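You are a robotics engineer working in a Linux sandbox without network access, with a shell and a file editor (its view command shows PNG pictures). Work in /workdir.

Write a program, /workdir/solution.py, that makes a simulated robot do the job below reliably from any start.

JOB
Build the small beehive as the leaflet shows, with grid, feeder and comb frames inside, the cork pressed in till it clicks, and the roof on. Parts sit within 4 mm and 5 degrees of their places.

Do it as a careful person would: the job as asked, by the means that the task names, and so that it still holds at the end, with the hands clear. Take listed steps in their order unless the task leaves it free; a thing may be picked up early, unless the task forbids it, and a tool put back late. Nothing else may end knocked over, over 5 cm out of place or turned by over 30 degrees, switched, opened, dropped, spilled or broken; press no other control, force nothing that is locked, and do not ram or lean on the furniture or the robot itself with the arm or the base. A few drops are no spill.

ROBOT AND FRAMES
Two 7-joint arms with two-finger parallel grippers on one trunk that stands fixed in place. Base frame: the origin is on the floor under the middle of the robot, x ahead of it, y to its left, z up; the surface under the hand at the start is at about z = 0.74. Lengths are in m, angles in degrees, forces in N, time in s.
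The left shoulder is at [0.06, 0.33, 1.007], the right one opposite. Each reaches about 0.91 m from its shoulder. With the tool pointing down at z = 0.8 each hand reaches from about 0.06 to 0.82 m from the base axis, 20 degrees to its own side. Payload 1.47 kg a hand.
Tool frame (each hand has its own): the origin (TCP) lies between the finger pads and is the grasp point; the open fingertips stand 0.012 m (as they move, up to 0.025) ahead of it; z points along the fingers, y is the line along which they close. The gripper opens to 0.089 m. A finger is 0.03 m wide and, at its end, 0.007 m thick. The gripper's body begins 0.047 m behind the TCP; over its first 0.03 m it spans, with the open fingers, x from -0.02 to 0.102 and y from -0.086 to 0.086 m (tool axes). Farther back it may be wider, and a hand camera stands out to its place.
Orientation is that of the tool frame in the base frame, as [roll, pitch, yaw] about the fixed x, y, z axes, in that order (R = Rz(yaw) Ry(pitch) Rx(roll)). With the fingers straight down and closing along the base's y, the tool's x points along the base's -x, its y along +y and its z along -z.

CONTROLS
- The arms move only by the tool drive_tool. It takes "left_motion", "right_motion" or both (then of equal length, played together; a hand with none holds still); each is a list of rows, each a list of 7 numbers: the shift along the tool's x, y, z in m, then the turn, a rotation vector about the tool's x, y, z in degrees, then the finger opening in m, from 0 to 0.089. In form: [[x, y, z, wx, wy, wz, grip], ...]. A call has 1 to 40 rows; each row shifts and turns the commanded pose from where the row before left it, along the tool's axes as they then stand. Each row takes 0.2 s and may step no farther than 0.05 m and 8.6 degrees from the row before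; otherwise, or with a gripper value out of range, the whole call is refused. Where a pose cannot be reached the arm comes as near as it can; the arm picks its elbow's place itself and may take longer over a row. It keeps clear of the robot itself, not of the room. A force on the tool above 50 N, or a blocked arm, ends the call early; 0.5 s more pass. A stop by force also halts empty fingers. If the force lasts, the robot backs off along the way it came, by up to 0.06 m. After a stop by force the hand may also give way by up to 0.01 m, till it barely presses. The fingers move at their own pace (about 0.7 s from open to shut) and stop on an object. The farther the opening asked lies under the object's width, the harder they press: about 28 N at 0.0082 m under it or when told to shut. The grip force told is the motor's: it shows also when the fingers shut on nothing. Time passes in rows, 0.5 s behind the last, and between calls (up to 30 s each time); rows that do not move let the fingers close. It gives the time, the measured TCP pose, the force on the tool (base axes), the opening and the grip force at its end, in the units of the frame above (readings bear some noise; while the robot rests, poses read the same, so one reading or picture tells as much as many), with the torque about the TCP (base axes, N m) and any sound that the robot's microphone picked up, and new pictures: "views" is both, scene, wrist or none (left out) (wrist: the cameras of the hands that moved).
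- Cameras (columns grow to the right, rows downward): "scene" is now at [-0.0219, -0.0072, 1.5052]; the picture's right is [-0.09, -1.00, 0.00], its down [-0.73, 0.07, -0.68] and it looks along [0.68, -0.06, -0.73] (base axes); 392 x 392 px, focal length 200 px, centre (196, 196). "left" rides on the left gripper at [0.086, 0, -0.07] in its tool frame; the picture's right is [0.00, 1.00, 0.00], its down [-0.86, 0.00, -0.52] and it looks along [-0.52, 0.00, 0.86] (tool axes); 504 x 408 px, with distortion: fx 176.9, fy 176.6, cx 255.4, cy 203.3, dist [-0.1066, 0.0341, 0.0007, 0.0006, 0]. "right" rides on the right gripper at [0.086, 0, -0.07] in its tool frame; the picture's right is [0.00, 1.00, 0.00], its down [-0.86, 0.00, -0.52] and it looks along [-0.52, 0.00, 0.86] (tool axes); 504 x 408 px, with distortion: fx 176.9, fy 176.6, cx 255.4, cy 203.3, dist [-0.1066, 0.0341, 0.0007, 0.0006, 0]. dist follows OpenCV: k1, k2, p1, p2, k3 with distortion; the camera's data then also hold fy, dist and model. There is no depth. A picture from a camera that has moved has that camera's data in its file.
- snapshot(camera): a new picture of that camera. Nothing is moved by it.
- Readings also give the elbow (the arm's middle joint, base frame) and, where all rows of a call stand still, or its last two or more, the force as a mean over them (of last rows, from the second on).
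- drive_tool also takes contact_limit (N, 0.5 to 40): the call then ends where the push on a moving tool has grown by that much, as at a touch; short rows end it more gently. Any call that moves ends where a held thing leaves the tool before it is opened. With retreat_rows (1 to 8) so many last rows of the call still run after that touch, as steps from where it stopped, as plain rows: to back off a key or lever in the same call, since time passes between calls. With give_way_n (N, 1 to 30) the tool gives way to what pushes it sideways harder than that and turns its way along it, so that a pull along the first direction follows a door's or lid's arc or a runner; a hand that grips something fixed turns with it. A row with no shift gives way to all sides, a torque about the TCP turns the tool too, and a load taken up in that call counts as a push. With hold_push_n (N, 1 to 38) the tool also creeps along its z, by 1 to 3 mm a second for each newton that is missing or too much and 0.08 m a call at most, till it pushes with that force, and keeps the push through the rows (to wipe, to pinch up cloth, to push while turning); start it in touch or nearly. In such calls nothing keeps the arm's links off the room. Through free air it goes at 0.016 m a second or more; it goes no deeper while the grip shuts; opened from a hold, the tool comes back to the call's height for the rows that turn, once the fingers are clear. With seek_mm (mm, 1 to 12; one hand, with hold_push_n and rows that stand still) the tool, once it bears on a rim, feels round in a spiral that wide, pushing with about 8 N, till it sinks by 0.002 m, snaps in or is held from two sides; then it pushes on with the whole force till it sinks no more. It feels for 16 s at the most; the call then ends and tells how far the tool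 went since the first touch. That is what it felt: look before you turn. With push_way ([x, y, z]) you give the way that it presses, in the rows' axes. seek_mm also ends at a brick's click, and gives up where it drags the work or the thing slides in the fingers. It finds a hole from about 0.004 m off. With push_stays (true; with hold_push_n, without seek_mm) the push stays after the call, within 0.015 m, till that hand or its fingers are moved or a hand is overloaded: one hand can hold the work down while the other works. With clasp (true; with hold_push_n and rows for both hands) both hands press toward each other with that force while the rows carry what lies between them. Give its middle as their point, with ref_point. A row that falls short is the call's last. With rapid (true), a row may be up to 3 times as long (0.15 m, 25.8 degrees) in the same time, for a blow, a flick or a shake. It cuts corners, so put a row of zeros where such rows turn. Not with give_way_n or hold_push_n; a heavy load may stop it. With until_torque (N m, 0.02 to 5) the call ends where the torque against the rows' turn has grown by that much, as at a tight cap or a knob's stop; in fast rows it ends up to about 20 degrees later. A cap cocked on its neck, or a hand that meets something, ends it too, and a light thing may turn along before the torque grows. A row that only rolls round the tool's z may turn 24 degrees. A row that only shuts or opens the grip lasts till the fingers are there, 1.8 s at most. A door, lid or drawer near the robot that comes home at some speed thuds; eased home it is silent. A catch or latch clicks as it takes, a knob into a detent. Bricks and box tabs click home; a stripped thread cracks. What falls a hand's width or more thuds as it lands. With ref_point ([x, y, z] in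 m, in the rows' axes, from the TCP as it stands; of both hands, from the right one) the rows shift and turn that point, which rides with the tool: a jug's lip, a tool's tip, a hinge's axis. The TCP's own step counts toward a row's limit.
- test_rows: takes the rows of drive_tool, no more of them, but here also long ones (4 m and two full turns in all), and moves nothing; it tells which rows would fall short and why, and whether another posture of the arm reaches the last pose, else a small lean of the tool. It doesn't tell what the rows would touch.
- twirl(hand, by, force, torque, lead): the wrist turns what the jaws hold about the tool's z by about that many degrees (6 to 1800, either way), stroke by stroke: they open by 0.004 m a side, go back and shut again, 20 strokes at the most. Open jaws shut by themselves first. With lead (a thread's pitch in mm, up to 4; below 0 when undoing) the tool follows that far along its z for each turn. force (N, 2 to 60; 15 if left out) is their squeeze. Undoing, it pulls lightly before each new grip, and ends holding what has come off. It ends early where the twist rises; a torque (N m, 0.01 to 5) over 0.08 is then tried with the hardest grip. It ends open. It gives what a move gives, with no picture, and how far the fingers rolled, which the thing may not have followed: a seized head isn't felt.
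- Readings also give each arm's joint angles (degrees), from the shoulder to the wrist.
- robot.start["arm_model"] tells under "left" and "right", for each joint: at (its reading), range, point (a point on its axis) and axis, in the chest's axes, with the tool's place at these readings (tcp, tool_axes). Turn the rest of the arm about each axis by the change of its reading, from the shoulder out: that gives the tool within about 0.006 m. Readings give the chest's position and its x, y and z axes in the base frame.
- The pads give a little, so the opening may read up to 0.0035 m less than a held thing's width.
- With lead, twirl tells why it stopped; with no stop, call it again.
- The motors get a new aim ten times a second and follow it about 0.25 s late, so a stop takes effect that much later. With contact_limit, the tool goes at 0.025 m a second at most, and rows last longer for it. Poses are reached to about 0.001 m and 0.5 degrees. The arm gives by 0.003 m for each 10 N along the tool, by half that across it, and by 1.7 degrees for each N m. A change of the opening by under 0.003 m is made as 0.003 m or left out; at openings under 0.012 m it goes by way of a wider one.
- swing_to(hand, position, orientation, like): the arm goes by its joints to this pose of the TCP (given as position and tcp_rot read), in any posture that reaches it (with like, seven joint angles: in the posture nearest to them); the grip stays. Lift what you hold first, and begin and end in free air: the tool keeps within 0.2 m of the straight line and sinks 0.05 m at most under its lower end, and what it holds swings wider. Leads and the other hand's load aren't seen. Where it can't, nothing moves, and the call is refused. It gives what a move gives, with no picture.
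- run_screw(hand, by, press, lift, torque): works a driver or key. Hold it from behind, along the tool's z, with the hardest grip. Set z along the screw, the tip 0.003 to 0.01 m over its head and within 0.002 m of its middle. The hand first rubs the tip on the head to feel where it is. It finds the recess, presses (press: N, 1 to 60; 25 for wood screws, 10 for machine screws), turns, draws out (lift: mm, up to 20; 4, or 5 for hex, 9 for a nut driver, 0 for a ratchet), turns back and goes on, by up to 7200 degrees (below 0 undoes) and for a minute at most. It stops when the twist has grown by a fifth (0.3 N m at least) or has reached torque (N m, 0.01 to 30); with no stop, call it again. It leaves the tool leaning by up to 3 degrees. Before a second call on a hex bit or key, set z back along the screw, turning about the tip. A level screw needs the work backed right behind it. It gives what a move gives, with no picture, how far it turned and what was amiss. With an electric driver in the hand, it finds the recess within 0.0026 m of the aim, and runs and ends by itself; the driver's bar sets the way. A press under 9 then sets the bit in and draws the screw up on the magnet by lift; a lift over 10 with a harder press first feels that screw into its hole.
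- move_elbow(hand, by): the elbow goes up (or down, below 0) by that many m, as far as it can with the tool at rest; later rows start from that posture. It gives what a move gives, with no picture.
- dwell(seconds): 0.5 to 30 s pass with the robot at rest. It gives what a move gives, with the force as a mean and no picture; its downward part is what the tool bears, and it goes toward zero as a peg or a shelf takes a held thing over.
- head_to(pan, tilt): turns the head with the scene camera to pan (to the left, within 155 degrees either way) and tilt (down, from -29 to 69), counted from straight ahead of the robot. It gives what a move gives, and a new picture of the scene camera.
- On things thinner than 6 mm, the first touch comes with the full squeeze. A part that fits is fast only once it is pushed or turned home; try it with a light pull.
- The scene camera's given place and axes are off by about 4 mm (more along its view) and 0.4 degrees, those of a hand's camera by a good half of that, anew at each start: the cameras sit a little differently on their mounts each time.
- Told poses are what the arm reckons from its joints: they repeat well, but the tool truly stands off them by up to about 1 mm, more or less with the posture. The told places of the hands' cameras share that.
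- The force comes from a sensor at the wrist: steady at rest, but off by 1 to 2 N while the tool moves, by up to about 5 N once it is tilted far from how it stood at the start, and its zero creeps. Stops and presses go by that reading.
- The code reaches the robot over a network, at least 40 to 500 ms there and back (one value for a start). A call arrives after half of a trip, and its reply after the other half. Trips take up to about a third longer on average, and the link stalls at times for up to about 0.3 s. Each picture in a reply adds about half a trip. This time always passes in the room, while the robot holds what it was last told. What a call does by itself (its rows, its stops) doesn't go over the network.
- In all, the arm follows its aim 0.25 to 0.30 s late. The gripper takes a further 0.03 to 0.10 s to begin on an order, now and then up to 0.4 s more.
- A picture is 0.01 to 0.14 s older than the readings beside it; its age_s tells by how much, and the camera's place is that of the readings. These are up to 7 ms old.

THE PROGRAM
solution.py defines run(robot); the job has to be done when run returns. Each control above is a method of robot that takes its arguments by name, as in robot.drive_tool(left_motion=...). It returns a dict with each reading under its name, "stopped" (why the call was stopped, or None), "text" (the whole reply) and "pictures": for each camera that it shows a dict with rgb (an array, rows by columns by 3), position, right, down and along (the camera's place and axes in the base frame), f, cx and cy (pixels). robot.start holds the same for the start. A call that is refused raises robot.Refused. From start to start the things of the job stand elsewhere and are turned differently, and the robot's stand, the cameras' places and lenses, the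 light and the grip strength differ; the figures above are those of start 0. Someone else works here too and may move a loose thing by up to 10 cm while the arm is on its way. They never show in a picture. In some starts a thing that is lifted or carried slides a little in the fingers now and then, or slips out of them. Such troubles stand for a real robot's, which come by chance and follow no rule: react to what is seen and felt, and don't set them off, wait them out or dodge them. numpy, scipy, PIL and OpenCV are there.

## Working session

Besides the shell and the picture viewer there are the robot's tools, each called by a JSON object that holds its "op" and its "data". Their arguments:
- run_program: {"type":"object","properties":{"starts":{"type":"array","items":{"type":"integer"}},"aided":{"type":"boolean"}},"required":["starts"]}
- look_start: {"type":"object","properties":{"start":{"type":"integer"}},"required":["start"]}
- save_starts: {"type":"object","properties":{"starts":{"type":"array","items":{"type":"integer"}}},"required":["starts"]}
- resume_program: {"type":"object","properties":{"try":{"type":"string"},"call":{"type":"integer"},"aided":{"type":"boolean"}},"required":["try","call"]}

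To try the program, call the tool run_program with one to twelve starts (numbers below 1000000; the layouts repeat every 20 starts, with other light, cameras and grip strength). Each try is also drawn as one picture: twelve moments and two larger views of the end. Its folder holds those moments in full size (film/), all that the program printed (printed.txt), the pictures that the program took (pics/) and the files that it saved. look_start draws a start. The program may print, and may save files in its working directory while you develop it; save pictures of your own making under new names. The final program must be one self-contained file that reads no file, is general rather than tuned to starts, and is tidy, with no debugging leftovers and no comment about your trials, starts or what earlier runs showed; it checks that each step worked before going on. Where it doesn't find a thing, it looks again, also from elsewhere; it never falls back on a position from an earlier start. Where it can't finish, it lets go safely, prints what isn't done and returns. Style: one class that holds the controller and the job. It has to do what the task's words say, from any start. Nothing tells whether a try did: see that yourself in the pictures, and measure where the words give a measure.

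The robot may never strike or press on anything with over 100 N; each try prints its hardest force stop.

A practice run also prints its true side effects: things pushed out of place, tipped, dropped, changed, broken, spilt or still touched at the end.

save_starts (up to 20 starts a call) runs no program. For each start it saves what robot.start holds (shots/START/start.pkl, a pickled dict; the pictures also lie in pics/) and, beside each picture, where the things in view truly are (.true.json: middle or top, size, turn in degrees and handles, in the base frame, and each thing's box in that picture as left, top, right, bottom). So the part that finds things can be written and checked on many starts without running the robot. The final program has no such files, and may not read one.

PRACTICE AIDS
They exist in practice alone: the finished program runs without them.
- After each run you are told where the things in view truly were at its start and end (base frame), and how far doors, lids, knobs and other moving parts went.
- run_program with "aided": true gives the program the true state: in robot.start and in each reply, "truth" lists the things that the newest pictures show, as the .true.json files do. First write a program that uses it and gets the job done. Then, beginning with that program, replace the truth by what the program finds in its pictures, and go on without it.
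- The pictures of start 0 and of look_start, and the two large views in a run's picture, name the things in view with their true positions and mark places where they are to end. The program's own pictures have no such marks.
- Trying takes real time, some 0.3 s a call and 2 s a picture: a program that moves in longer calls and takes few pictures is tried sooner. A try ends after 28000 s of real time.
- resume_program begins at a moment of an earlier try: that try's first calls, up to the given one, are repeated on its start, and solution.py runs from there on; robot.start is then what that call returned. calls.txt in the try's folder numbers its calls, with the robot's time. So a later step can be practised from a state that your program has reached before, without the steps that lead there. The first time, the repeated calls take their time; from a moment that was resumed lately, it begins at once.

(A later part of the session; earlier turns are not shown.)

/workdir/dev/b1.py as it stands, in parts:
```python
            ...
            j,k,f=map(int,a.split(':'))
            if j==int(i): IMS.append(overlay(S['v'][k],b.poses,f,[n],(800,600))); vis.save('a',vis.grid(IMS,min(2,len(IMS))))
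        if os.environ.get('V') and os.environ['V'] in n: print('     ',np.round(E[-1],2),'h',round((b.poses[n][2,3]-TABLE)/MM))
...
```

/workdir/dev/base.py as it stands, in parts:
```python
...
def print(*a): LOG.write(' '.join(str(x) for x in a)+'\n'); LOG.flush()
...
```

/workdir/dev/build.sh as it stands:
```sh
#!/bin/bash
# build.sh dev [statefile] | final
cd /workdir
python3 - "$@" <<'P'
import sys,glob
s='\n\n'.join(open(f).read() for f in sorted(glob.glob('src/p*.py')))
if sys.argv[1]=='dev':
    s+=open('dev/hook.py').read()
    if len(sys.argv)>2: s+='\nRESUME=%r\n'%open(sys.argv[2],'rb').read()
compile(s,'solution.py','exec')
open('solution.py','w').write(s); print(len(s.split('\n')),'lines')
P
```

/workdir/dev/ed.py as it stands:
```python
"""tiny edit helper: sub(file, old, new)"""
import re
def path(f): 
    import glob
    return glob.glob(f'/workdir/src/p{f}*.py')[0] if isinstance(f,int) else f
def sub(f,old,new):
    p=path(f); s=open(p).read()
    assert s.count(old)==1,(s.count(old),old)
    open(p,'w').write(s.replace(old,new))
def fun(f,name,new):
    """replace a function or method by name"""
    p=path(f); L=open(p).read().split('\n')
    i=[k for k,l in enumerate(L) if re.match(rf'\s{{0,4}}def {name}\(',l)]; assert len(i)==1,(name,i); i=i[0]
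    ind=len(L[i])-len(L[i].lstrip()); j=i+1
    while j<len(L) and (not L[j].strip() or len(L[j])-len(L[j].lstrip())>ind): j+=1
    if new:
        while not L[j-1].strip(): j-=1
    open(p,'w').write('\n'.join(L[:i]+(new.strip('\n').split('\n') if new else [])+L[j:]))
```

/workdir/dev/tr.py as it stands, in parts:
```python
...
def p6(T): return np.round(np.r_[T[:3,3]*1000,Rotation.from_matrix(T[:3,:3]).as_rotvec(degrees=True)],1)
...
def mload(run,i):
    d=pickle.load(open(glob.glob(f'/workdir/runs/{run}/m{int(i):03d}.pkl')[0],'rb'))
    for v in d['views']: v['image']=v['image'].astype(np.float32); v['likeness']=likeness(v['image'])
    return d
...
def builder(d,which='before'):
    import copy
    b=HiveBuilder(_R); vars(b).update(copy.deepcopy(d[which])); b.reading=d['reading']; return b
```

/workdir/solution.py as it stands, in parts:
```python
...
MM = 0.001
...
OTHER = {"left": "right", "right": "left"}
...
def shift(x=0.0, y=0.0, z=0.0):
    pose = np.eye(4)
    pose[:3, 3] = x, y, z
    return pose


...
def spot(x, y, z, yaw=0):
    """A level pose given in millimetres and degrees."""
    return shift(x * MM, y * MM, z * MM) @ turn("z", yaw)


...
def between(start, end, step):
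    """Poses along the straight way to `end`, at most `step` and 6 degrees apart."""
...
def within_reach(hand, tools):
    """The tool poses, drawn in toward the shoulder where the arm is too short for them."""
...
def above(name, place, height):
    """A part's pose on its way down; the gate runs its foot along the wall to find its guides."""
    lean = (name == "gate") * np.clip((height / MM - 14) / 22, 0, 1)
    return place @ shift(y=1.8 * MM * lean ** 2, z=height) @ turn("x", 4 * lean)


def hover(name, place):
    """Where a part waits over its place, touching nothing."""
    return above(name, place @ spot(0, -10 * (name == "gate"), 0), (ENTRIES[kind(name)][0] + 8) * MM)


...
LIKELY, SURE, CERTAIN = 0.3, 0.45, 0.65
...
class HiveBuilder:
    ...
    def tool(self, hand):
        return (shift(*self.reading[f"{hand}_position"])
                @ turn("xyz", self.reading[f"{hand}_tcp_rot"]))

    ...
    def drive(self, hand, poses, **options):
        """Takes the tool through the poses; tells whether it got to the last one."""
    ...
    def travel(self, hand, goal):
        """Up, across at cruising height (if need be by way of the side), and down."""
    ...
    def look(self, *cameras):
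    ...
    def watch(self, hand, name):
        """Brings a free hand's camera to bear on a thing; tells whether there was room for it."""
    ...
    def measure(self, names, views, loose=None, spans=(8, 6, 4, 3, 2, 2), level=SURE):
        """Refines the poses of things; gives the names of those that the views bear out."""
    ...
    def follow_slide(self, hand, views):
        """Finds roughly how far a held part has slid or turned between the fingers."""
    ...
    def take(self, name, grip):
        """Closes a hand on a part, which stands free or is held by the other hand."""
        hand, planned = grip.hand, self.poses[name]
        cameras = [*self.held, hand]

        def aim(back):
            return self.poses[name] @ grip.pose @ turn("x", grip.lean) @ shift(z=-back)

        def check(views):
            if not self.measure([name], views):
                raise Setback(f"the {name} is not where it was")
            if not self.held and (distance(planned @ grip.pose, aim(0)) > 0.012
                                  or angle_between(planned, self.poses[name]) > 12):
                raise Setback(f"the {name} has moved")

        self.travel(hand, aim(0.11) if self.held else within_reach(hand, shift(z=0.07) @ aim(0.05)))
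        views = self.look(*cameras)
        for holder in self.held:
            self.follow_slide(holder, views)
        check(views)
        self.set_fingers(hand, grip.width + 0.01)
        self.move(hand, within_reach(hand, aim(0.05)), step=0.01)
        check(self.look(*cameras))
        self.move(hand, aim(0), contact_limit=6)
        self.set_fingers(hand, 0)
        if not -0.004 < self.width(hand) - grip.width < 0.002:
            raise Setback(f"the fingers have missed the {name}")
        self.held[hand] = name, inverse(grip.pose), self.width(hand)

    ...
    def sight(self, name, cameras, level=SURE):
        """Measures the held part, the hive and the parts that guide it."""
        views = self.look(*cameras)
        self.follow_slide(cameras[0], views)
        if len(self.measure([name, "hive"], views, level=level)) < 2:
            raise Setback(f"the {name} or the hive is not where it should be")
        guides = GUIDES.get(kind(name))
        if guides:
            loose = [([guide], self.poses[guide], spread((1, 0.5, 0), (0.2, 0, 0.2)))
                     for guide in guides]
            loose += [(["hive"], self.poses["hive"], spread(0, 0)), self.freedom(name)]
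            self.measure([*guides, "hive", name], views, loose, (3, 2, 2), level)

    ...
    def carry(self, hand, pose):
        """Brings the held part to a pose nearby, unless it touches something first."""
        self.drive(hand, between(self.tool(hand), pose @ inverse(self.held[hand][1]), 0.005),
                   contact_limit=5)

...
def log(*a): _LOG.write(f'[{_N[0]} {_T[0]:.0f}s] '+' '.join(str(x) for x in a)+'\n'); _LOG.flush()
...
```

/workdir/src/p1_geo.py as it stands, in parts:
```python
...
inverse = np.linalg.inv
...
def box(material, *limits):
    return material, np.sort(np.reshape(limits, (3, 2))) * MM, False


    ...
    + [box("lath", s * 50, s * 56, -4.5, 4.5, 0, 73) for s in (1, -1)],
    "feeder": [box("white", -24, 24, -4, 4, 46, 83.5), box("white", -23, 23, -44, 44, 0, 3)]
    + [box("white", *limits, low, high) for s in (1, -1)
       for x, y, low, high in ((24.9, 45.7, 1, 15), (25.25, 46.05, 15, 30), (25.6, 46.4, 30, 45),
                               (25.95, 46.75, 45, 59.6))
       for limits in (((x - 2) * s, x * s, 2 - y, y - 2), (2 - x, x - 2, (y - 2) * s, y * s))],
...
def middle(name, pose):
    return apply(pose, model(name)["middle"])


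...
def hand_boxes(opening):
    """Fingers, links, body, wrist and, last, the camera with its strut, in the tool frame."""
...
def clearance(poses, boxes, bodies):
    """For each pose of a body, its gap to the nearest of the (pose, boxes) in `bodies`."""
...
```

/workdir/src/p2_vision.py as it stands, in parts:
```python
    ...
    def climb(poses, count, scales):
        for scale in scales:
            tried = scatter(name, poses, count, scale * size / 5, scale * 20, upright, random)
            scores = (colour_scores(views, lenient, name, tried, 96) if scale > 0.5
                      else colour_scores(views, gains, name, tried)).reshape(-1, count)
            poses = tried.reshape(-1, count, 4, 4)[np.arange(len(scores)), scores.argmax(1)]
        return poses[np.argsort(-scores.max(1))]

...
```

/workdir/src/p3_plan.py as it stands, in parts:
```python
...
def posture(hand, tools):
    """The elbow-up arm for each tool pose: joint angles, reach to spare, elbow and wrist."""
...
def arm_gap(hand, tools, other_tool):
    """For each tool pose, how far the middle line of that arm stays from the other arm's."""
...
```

```bash
cd /workdir/dev && python3 - <<'E'
from ed import *
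sub(1,'''((24.9, 45.7, 1, 15), (25.25, 46.05, 15, 30), (25.6, 46.4, 30, 45),
                               (25.95, 46.75, 45, 59.6))''','''((24.8, 45.4, 0.5, 12), (25.18, 45.78, 12, 24), (25.56, 46.16, 24, 36),
                               (25.94, 46.54, 36, 48), (26.32, 46.92, 48, 59.6))''')
sub(1,'box("white", -24, 24, -4, 4, 46, 83.5)','box("white", -24.3, 24.3, -4, 4, 46, 83.8)')
sub('b1.py',"b.poses,f,[n],","b.poses,f,[os.environ.get('O',n)],")
E
export OMP_NUM_THREADS=1 OPENBLAS_NUM_THREADS=1; O=hive V=feeder SHOW="84:0:2 84:1:4" python3 b1.py 012_start1 | tr -s ' ' | sed -n '1p;7,8p'; python3 - <<'E'
from tr import *
for i in (55,84):
    d=mload('012_start1',i); P=d['before']['poses']; print([t for t in d['reading']['truth'] if t['name']=='hive floor'][0]['centre'],middle('hive',P['hive']).round(4))
    for n in d['before']['built']: print('  ',n,p6(inverse(P['hive'])@P[n]))
E
```

```text
 [55. -0.14 -0.48 0.88 0.91 0.91 4. -0.3 1. -0.2 0.2 -0.2 0.34] h 134
 [83. -2.46 -0.21 1.52 0.85 0.83 3.6 0.2 1.3 0.1 0.3 -0.4 0.38] h 139
 [84. -4.74 0.09 0.15 0.38 0.87 2.6 0.1 0. 0. 0.1 -0.4 0.32] h 15
[0.528, -0.117, 0.807] [ 0.5287 -0.1159  0.809 ]
   yellow wall [  1.2 -62.3  15.2  -0.2   0.   -0.2]
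   blue wall [ 0.  62.6 14.7 -0.1 -0.1  0.1]
   white wall 1 [101.6   0.1  13.9  -0.1   0.1  90.1]
   white wall 2 [-101.8    0.    14.4   -0.    -0.   -90.1]
   grid [35.8  0.3 15.3 -0.2  0.1 90. ]
[0.528, -0.117, 0.807] [ 0.5277 -0.1159  0.809 ]
   yellow wall [  1.2 -62.3  15.2  -0.2   0.   -0.2]
   blue wall [ 0.  62.6 14.7 -0.1 -0.1  0.1]
   white wall 1 [101.6   0.1  13.9  -0.1   0.1  90.1]
   white wall 2 [-101.8    0.    14.4   -0.    -0.   -90.1]
   grid [35.8  0.3 15.3 -0.2  0.1 90. ]
```

View /workdir/view/a.png

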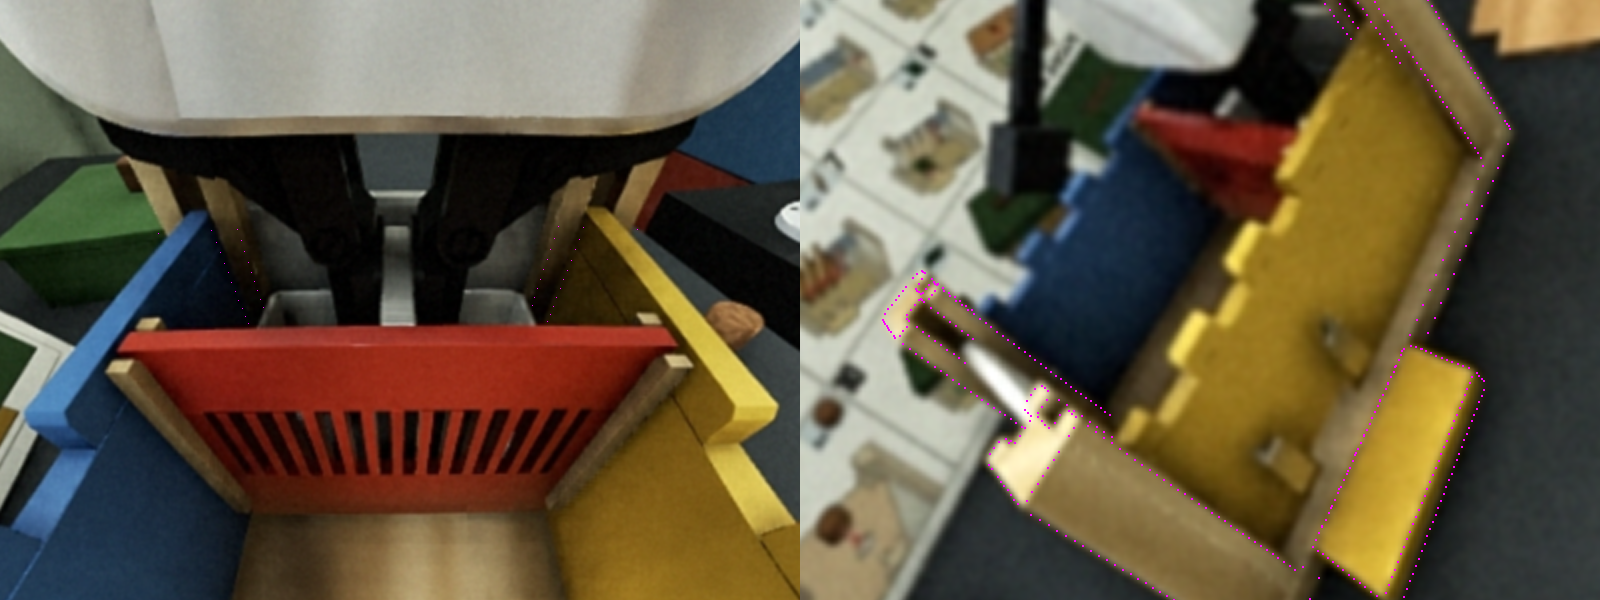

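```bash
cd /workdir/dev && python3 - <<'E'
from ed import *
sub(4,'''        views = self.look(*cameras)
        for holder in self.held:
            self.follow_slide(holder, views)
        check(views)
''','''        check(self.look(*cameras))
''')
sub(4,'''        self.follow_slide(cameras[0], views)
        if len(self.measure([name, "hive"], views, level=level)) < 2:''','''        if len(self.measure(["hive", name], views, level=level)) < 2:''')
E
cat > x2.py <<'E'

def _exp(self,name,hand,place):
    waiting = shift(z=0.02) @ hover(name, self.seat(name, place))
    self.travel(hand, within_reach(hand, waiting @ inverse(self.held[hand][1])))
    cameras = [hand, OTHER[hand] if self.watch(OTHER[hand], name) else "scene"]
    self.sight(name, cameras); H=0.12
    for al,ac in ((0,0),(0,1.6),(0,-1.6),(2.3,0),(-2.3,0),(0,3)):
      for mode in 'BCD':
        seat=self.seat(name,place)@spot(al,ac,0); h0=self.poses['hive']; i0=self.held[hand][1]
        self.carry(hand,above(name,seat,H+.007)); self.carry(hand,above(name,seat,H+.004))
        way=[above(name,seat,h*MM)@inverse(i0) for h in [*range(123,115,-1),114,111,107,102,97]]
        self.drive(hand,way,contact_limit=10 if mode=='B' else 4); z1=(self.poses[name][2,3]-seat[2,3])/MM; t0=_T[0]
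        down=(-self.tool(hand)[2,:3]).tolist()
        if z1>100 and mode=='C': self.drive(hand,[self.tool(hand)]*5,hold_push_n=8,seek_mm=3,push_way=down)
        if z1>100 and mode=='D': self.drive(hand,[self.tool(hand)]*12,hold_push_n=6,give_way_n=1,push_way=down)
        r=p6(inverse(seat)@self.poses[name]); t=_T[0]-t0; F=self.reading[hand+'_force'],self.reading[hand+'_moment']
        self.drive(hand,between(self.tool(hand),shift(z=seat[2,3]+H+.012-self.poses[name][2,3])@self.tool(hand),.008))
        self.sight(name,cameras,LIKELY)
        log('EXP',al,ac,mode,f'{z1:.1f}',r,f'{t:.0f}s',*F,'hive',p6(inverse(h0)@self.poses['hive']).replace(' 0.0 0.0 0.0',''),'hand',p6(inverse(i0)@self.held[hand][1]))
    raise RuntimeError('done')
HiveBuilder.put_in=_exp
E
cd .. && dev/build.sh dev runs/012_start1/state106.pkl && cat dev/x2.py >> solution.py
```

```text
1480 lines
```

{"op": "resume_program", "data": {"try": "012_start1", "call": 106, "aided": true}}

```text
start 1: the program ran to its end; ended at 388 s after 134 calls; force stops 0; side effects: hive back is still touched; picture: runs/013_start1/film.png
truly, at the start (base frame, m): hive floor middle [0.528, -0.107, 0.807], turned -106.0 degrees; yellow hive wall middle [0.568, 0.174, 0.8], turned -91.0 degrees; blue hive wall middle [0.631, 0.172, 0.8], turned -91.0 degrees; white hive wall middle [0.501, 0.289, 0.8], turned -91.0 degrees; white hive wall middle [0.498, 0.141, 0.8], turned -91.0 degrees; red queen grid middle [0.436, 0.291, 0.799], turned -91.0 degrees; comb frame middle [0.432, 0.143, 0.796], turned -91.0 degrees; comb frame middle [0.37, 0.292, 0.796], turned -91.0 degrees; comb frame middle [0.366, 0.144, 0.796], turned -91.0 degrees; green entrance gate middle [0.425, 0.415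, 0.754], turned -149.0 degrees; bee feeder middle [0.336, -0.045, 0.782], turned 177.0 degrees; inner cover middle [0.416, -0.376, 0.753], turned -89.0 degrees; hive roof middle [0.649, -0.445, 0.775], turned -179.0 degrees; cork middle [0.308, -0.226, 0.752], turned -160.0 degrees; panel board middle [0.5, 0.215, 0.771], turned -91.0 degrees
truly, at the end (base frame, m): hive floor middle [0.519, -0.108, 0.807], turned -106.0 degrees; yellow hive wall middle [0.472, -0.095, 0.8], turned -106.0 degrees; blue hive wall middle [0.589, -0.126, 0.932], turned -106.0 degrees; white hive wall middle [0.502, 0.289, 0.8], turned -91.0 degrees; white hive wall middle [0.498, 0.141, 0.8], turned -91.0 degrees; red queen grid middle [0.436, 0.291, 0.799], turned -91.0 degrees; comb frame middle [0.432, 0.143, 0.796], turned -91.0 degrees; comb frame middle [0.37, 0.292, 0.796], turned -91.0 degrees; comb frame middle [0.366, 0.144, 0.796], turned -91.0 degrees; bee feeder middle [0.336, -0.045, 0.782], turned 177.0 degrees; inner cover middle [0.416, -0.376, 0.753], turned -89.0 degrees; hive roof middle [0.649, -0.445, 0.775], turned -179.0 degrees; cork middle [0.308, -0.226, 0.752], turned -160.0 degrees; leaflet middle [0.809, -0.083, 0.873], turned -88.0 degrees; panel board middle [0.5, 0.215, 0.771], turned -91.0 degrees
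Traceback (most recent call last):
  File "solution.py", line 1475, in run
    try: b.run()
         ~~~~~^^
  File "solution.py", line 1383, in run
    self.install(step)
    ~~~~~~~~~~~~^^^^^^
  File "solution.py", line 1410, in g
    r=f(self,*a,**k)
  File "solution.py", line 1363, in install
    self.put_in(name, plan.grips[-1].hand, plan.place)
    ~~~~~~~~~~~^^^^^^^^^^^^^^^^^^^^^^^^^^^^^^^^^^^^^^^
  File "solution.py", line 1499, in _exp
    raise RuntimeError('done')
RuntimeError: done
```

```bash
cd /workdir && grep -E 'EXP|SETBACK' runs/013*/log.txt | cut -d']' -f2- | cut -c5-200; grep -E '  ! ' runs/013*/log.txt | cut -c1-420 | head -12
```

```text
 0 0 B 95.8 (-0.8 0.3 95.8 0.3 0.4 -0.3) 0s [-0.2, 0.2, -1.0] [-0.03, -0.06, 0.03] hive (0.2 -0.1 -0.2) hand (0.0 0.6 0.9 0.3 -0.1 0.0)
 0 0 C 95.9 (-0.3 0.4 95.9 0.4 0.3 -0.0) 0s [1.2, 0.0, -0.8] [-0.08, -0.17, 0.07] hive (-0.1 -0.8 -0.1) hand (0.0 0.5 -1.0 0.2 -0.0 0.0)
 0 0 D 96.9 (0.2 1.0 96.9 0.2 0.2 0.0) 0s [1.8, 0.2, -0.9] [-0.05, -0.22, 0.02] hive (0.1 -0.4 -0.0) hand (-0.3 0.3 -0.2 0.2 0.1 -0.1)
 0 1.6 B 97.0 (-0.6 -0.4 97.0 0.1 0.3 -0.1) 0s [-0.1, 0.4, -1.2] [-0.06, -0.02, 0.01] hive (-0.0 -0.0 -0.0) hand (0.1 0.0 -0.4 0.0 0.0 -0.0)
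 0 1.6 C 96.8 (0.5 0.3 96.8 0.1 -0.1 -0.1) 0s [-0.2, 0.1, -1.2] [0.0, -0.03, 0.02] hive (-0.0 0.2 -0.1) hand (0.0 0.2 0.7 0.2 -0.1 0.0)
 0 1.6 D 96.9 (0.6 0.4 96.9 0.0 -0.2 -0.0) 0s [0.3, 0.7, -1.1] [-0.05, -0.02, 0.03] hive (0.1 0.1 -0.0) hand (0.1 0.5 -0.1 0.0 -0.0 -0.0)
 0 -1.6 B 119.8 (0.7 0.1 119.8 0.3 -0.6 0.0) 0s [-0.2, 0.2, 0.1] [-0.02, -0.04, 0.02] hive (-0.1 0.2 0.0) hand (0.0 0.1 -0.2 0.3 -0.0 0.0)
 0 -1.6 C 121.0 (7.3 0.8 95.0 0.3 -8.7 -1.8) 7s [0.1, 0.8, 0.1] [-0.17, -0.04, 0.08] hive (0.1 0.2 -0.1) hand (6.7 0.4 3.3 0.0 -6.1 0.2)
 0 -1.6 D 124.8 (-0.6 -1.4 119.9 0.4 -0.1 -0.3) 3s [-0.3, -1.2, 5.8] [-0.07, -0.03, 0.01] hive (0.1 -0.3 -0.0) hand (0.1 0.2 1.2 0.1 0.0 0.0)
 2.3 0 B 123.6 (-1.7 -2.9 123.6 0.6 -0.0 -0.1) 0s [-0.3, 0.0, -1.4] [0.01, -0.05, 0.0] hive (0.2 -0.1 -0.0) hand (-0.0 -0.2 -1.3 0.2 0.3 -0.1)
 2.3 0 C 128.0 (-1.9 3.5 47.8 2.2 0.0 0.2) 15s [-0.3, 0.2, -1.3] [-0.01, -0.04, 0.01] hive (-0.1 0.2 -0.0) hand (-0.7 -0.2 0.3 -0.2 0.3 -0.1)
 2.3 0 D 126.8 (-3.0 -2.7 119.9 0.5 0.2 0.0) 3s [-0.4, 0.2, 4.4] [-0.06, 0.01, -0.02] hive (-0.1 0.1 0.0) hand (0.0 0.1 -0.1 0.1 0.1 0.1)
 -2.3 0 B 122.6 (-1.0 -4.6 122.6 0.1 0.1 0.2) 0s [-0.3, 0.0, -1.2] [0.01, -0.04, 0.0] hive (0.1 -0.0 -0.0) hand (-0.1 0.1 -0.2 0.0 0.0 0.0)
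 -2.3 0 C 124.0 (-4.9 -1.0 116.7 0.5 1.3 1.1) 18s [-0.5, -1.7, 5.0] [0.29, -0.1, -0.01] hive (-0.3 0.1 0.1) hand (-1.1 0.1 -0.1 0.1 1.0 -0.1)
 -2.3 0 D 123.3 (-0.9 -1.5 119.4 0.6 0.1 -0.0) 3s [-1.4, 1.5, 5.0] [-0.18, 0.1, 0.0] hive (-0.1 -0.1 -0.0) hand (-0.2 0.1 0.1 -0.0 -0.4 0.0)
 0 3 B 123.2 (-3.1 -5.3 123.2 0.3 -0.0 0.0) 0s [0.0, 0.1, -1.3] [0.01, 0.01, -0.01] hive (0.1 0.0 0.0) hand (-0.3 0.1 0.3 0.0 0.1 -0.0)
 0 3 C 127.7 (-13.2 -8.4 109.6 1.4 6.9 -0.2) 9s [-0.1, 0.1, -0.6] [0.09, -0.04, 0.0] hive (0.1 -0.2 0.0) hand (-0.1 -0.1 -0.3 -0.1 1.0 -0.0)
 0 3 D 123.2 (-1.1 -0.6 87.6 0.5 -0.1 0.1) 3s [-0.3, 0.2, -1.2] [-0.02, -0.05, 0.01] hive (-0.4 -0.1 0.1) hand (0.2 0.1 0.3 0.1 -0.2 0.1)
[64 277s]   ! the left tool went since the first touch: [0.0019, 0.0043, -0.0287] / stopped in row 5 (left hand): it sank and bears again, or is held from two sides; the commanded pose is now the measured one ['the left tool went since the first touch']
[70 282s]   ! left hand out of reach, approached as far as the arm can: row 1 (row 1: the arm is stretched; short by 0.004 m and 1.0 degrees) []
[75 288s]   ! left hand out of reach, approached as far as the arm can: row 1 (row 1: the arm is stretched; short by 0.004 m and 0.0 degrees) []
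[77 290s]   ! left hand out of reach, approached as far as the arm can: row 1 (row 1: the arm is stretched; short by 0.006 m and 1.0 degrees) []
[81 294s]   ! left hand out of reach, approached as far as the arm can: row 1 (row 1: the arm is stretched; short by 0.005 m and 1.0 degrees) []
[82 295s]   ! left hand out of reach, approached as far as the arm can: row 1 (row 1: the arm is stretched; short by 0.003 m and 0.0 degrees) []
[83 296s]   ! left hand out of reach, approached as far as the arm can: row 1 (row 1: the arm is stretched; short by 0.008 m and 1.0 degrees) []
[84 311s]   ! the left tool went since the first touch: [0.0062, -0.0019, -0.0722] ['the left tool went since the first touch']
[90 318s]   ! left hand out of reach, approached as far as the arm can: row 1 (row 1: the arm is stretched; short by 0.005 m and 1.0 degrees) []
[92 322s]   ! left hand out of reach, approached as far as the arm can: row 2 (row 2: the arm is stretched; short by 0.005 m and 0.0 degrees) []
[97 327s]   ! left hand out of reach, approached as far as the arm can: row 1 (row 1: the arm is stretched; short by 0.007 m and 0.0 degrees) []
[98 328s]   ! left hand out of reach, approached as far as the arm can: row 2 (row 2: the arm is stretched; short by 0.005 m and 0.0 degrees) []
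```

```bash
cd /workdir && grep -nE 'would meet|REFUSED' runs/01[012]*/log.txt | sed -E 's/out of reach, approached as far as the arm can//' | cut -c6-260 | awk 'NR<=4 || NR%4==0' | head -20; grep -E 'STEP|SETBACK' runs/012_start8/log.txt | cut -c1-80 | tr '\n' ';'
```

```text
010_start6/log.txt:39:[43 465s] REFUSED swing_to it found no way there; nothing moved
012_start1/log.txt:567:[437 744s]   ! left hand : row 8 (row 8: the arm would meet the other arm; short by 0.011 m and 0.0 degrees) []
012_start1/log.txt:570:[439 747s] REFUSED swing_to it found no way there; nothing moved
012_start1/log.txt:573:[442 753s] REFUSED swing_to it found no way there; nothing moved
012_start8/log.txt:487:[376 761s] REFUSED drive_tool row 1 steps farther than a row can; nothing moved
[24 53s] STEP yellow wall cpu 47;[51 143s] STEP blue wall cpu 49;[80 207s] STEP white wall 1 cpu 50;[128 296s] STEP white wall 2 cpu 54;[206 401s] SETBACK the white wall 2 does not go in;[239 481s] STEP grid cpu 61;[286 566s] STEP feeder cpu 64;[294 580s] SETBACK the feeder is not where it was;[345 689s] SETBACK the feeder or the hive is not where it should be;[377 763s] SETBACK the left hand cannot rise;
```

```bash
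cd /workdir && sed -n '556,575p' runs/012_start1/log.txt | cut -c1-110; sed -n '484,491p' runs/012_start8/log.txt | cut -c1-250; sed -n '34,41p' runs/010_start6/log.txt | cut -c1-100; grep -E 'STEP|SETBACK' runs/012_start2/log.txt | cut -c1-80 | tr '\n' ';'; cd dev; python3 - <<'E'
from tr import *
d=mload('012_start1',99); b=builder(d); L,R=b.tool('left'),b.tool('right'); w=climb('left',L); print(p6(L),p6(R)); print(arm_gap('left',w,R).round(3), clearance(w,hand_boxes(.089),[(R,hand_boxes(.008))]).round(3))
print(d['reading']['left_joint angles'],posture('left',L)['joints'].round(),d['reading']['right_joint angles'],posture('right',R)['joints'].round())
E
```

```text
[428 728s]    . swing l 0  [0.3942, -0.1512, 1.0601] F [0.3, 0.6, -0.3] M [-0.03, 0.05, -0.1] w 0.0887
[429 730s]    . drive l 10  [0.3944, -0.1505, 0.9704] F [0.3, 0.5, -0.3] M [-0.03, 0.06, -0.08] w 0.0887
[431 730s]  m98 rl | feeder 0.81 (-6.8 -0.1 5.2 -0.4 3.1 -0.7) | hive 0.80 (-1.7 -0.1 0.0 0.0 0.0 -0.2)
[432 734s]    . drive r 8 {'contact_limit': 5} [0.5285, -0.1913, 0.9267] F [-0.8, -0.1, -1.4] M [-0.02, -0.12,
[433 735s]    . drive r 1 {'contact_limit': 5} [0.5285, -0.1917, 0.9244] F [-0.9, -0.2, -0.7] M [0.0, -0.12, -
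[434 741s]    . drive r 30 {'contact_limit': 4} [0.5289, -0.1913, 0.8324] F [-1.2, -0.2, -1.1] M [0.0, -0.19, 
[434 741s]    . ! stopped in row 28 (right hand): the force on the tool changed by as much as was asked []
[434 741s]  lower feeder from (0.1 -0.1 94.7 -0.1 -0.2 -0.1) to (-0.2 -0.1 2.6 0.2 0.4 -0.1) F [-1.2, -0.2, -1
[436 741s]  m99 rl | feeder 0.21 (0.0 0.0 0.0 0.0 0.0 -0.0) | hive 0.76 (-1.3 -0.2 0.0 0.0 0.0 0.1)
[436 741s] SETBACK the feeder or the hive is not where it should be
[437 744s]    . drive l 10  [0.3943, -0.1505, 1.0258] F [0.4, 0.3, -0.5] M [-0.03, 0.03, -0.06] w 0.0887
[437 744s]   ! left hand out of reach, approached as far as the arm can: row 8 (row 8: the arm would meet the 
[437 744s] SETBACK the left hand cannot rise
[438 747s]    . drive r 10  [0.5279, -0.1922, 1.0592] F [-0.5, 0.1, -1.5] M [-0.04, -0.09, -0.01] w 0.008
[439 747s] REFUSED swing_to it found no way there; nothing moved
[440 752s]    . swing r 0  [0.2995, -0.5201, 1.0596] F [-0.5, 0.0, -1.1] M [0.01, -0.09, -0.02] w 0.008
[441 753s]    . swing r 0  [0.3, -0.5202, 1.0603] F [-0.5, 0.0, -1.1] M [-0.01, -0.09, 0.0] w 0.008
[442 753s] REFUSED swing_to it found no way there; nothing moved
[443 756s]    . drive l 10  [0.3946, -0.1509, 1.0599] F [0.6, 0.3, -0.7] M [-0.05, 0.01, -0.07] w 0.0887
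[444 760s]    . swing l 0  [0.2996, 0.5197, 1.0604] F [0.2, 0.2, -0.6] M [0.0, 0.04, -0.01] w 0.0887
[374 760s]   ! right hand out of reach, approached as far as the arm can: row 1 (row 1: the arm would meet the other arm; short by 0.004 m and 3.0 degrees) []
[375 761s]    . drive r 5 {'contact_limit': 5} [0.6218, -0.0737, 0.9329] F [2.3, 0.5, -0.9] M [0.12, 0.29, -0.3] w 0.008
[375 761s]   ! right hand out of reach, approached as far as the arm can: row 1 (row 1: the arm would meet the other arm; short by 0.004 m and 4.0 degrees) []
[376 761s] REFUSED drive_tool row 1 steps farther than a row can; nothing moved
[377 763s]    . drive l 10  [0.6555, 0.0928, 1.023] F [0.3, -0.3, 0.0] M [0.01, 0.03, -0.03] w 0.089
[377 763s]   ! left hand out of reach, approached as far as the arm can: row 3 (row 3: the arm would meet the other arm; short by 0.003 m and 0.0 degrees) []
[377 763s] SETBACK the left hand cannot rise
[378 766s]    . drive r 10  [0.6179, -0.0759, 1.0595] F [1.8, 0.4, -1.6] M [0.07, 0.22, -0.24] w 0.008
[39 460s]    . drive l 3 {'contact_limit': 6} [0.3965, 0.0244, 0.8165] F [-0.3, -0.2, 0.3] M [0.05, 
[40 461s]    . drive l 1  [0.3966, 0.0242, 0.8166] F [0.0, 0.0, 0.7] M [0.03, 0.05, -0.02] w 0.008
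[40 461s]  took feeder w 0.008 force 28.4
[41 463s]    . drive l 1 {'contact_limit': 15} [0.3971, 0.0244, 0.8321] F [0.2, -0.4, -1.8] M [0.1, 
[42 465s]    . drive l 10  [0.3962, 0.0255, 1.0595] F [0.0, -0.4, -1.6] M [0.08, 0.03, 0.0] w 0.008
[43 465s] REFUSED swing_to it found no way there; nothing moved
[43 465s] SETBACK swing_to was refused: it found no way there; nothing moved
[44 470s]    . swing l 0  [0.3003, 0.52, 1.0596] F [0.2, -0.7, -1.2] M [0.09, 0.04, -0.01] w 0.008
[62 149s] STEP yellow wall cpu 70;[87 216s] STEP blue wall cpu 71;[87 216s] SETBACK there is no way to fetch the blue wall;[112 262s] SETBACK there is no way to fetch the blue wall;[134 302s] SETBACK there is no way to fetch the blue wall;[156 341s] SETBACK there is no way to fetch the blue wall;[178 380s] SETBACK there is no way to fetch the blue wall;[200 421s] SETBACK the blue wall could not be built in;[ 394.6 -150.4  970.7  -63.5  112.4  -77.4] [ 528.9 -191.3  832.4 -137.4 -114.9   -0.9]
[0.219 0.218 0.215 0.212 0.21  0.207 0.205 0.201 0.197 0.194 0.191] [0.053 0.053 0.055 0.058 0.061 0.061 0.061 0.061 0.061 0.061 0.061]
[56.4, 4.2, 3.6, 129.0, -125.3, 30.6, 52.3] [  59.    4.   -0.  130. -120.   30.   46.] [6.8, 14.4, 9.6, 123.1, -2.0, 42.6, -62.3] [ 16.  14.   0. 123.   1.  43. -65.]
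```

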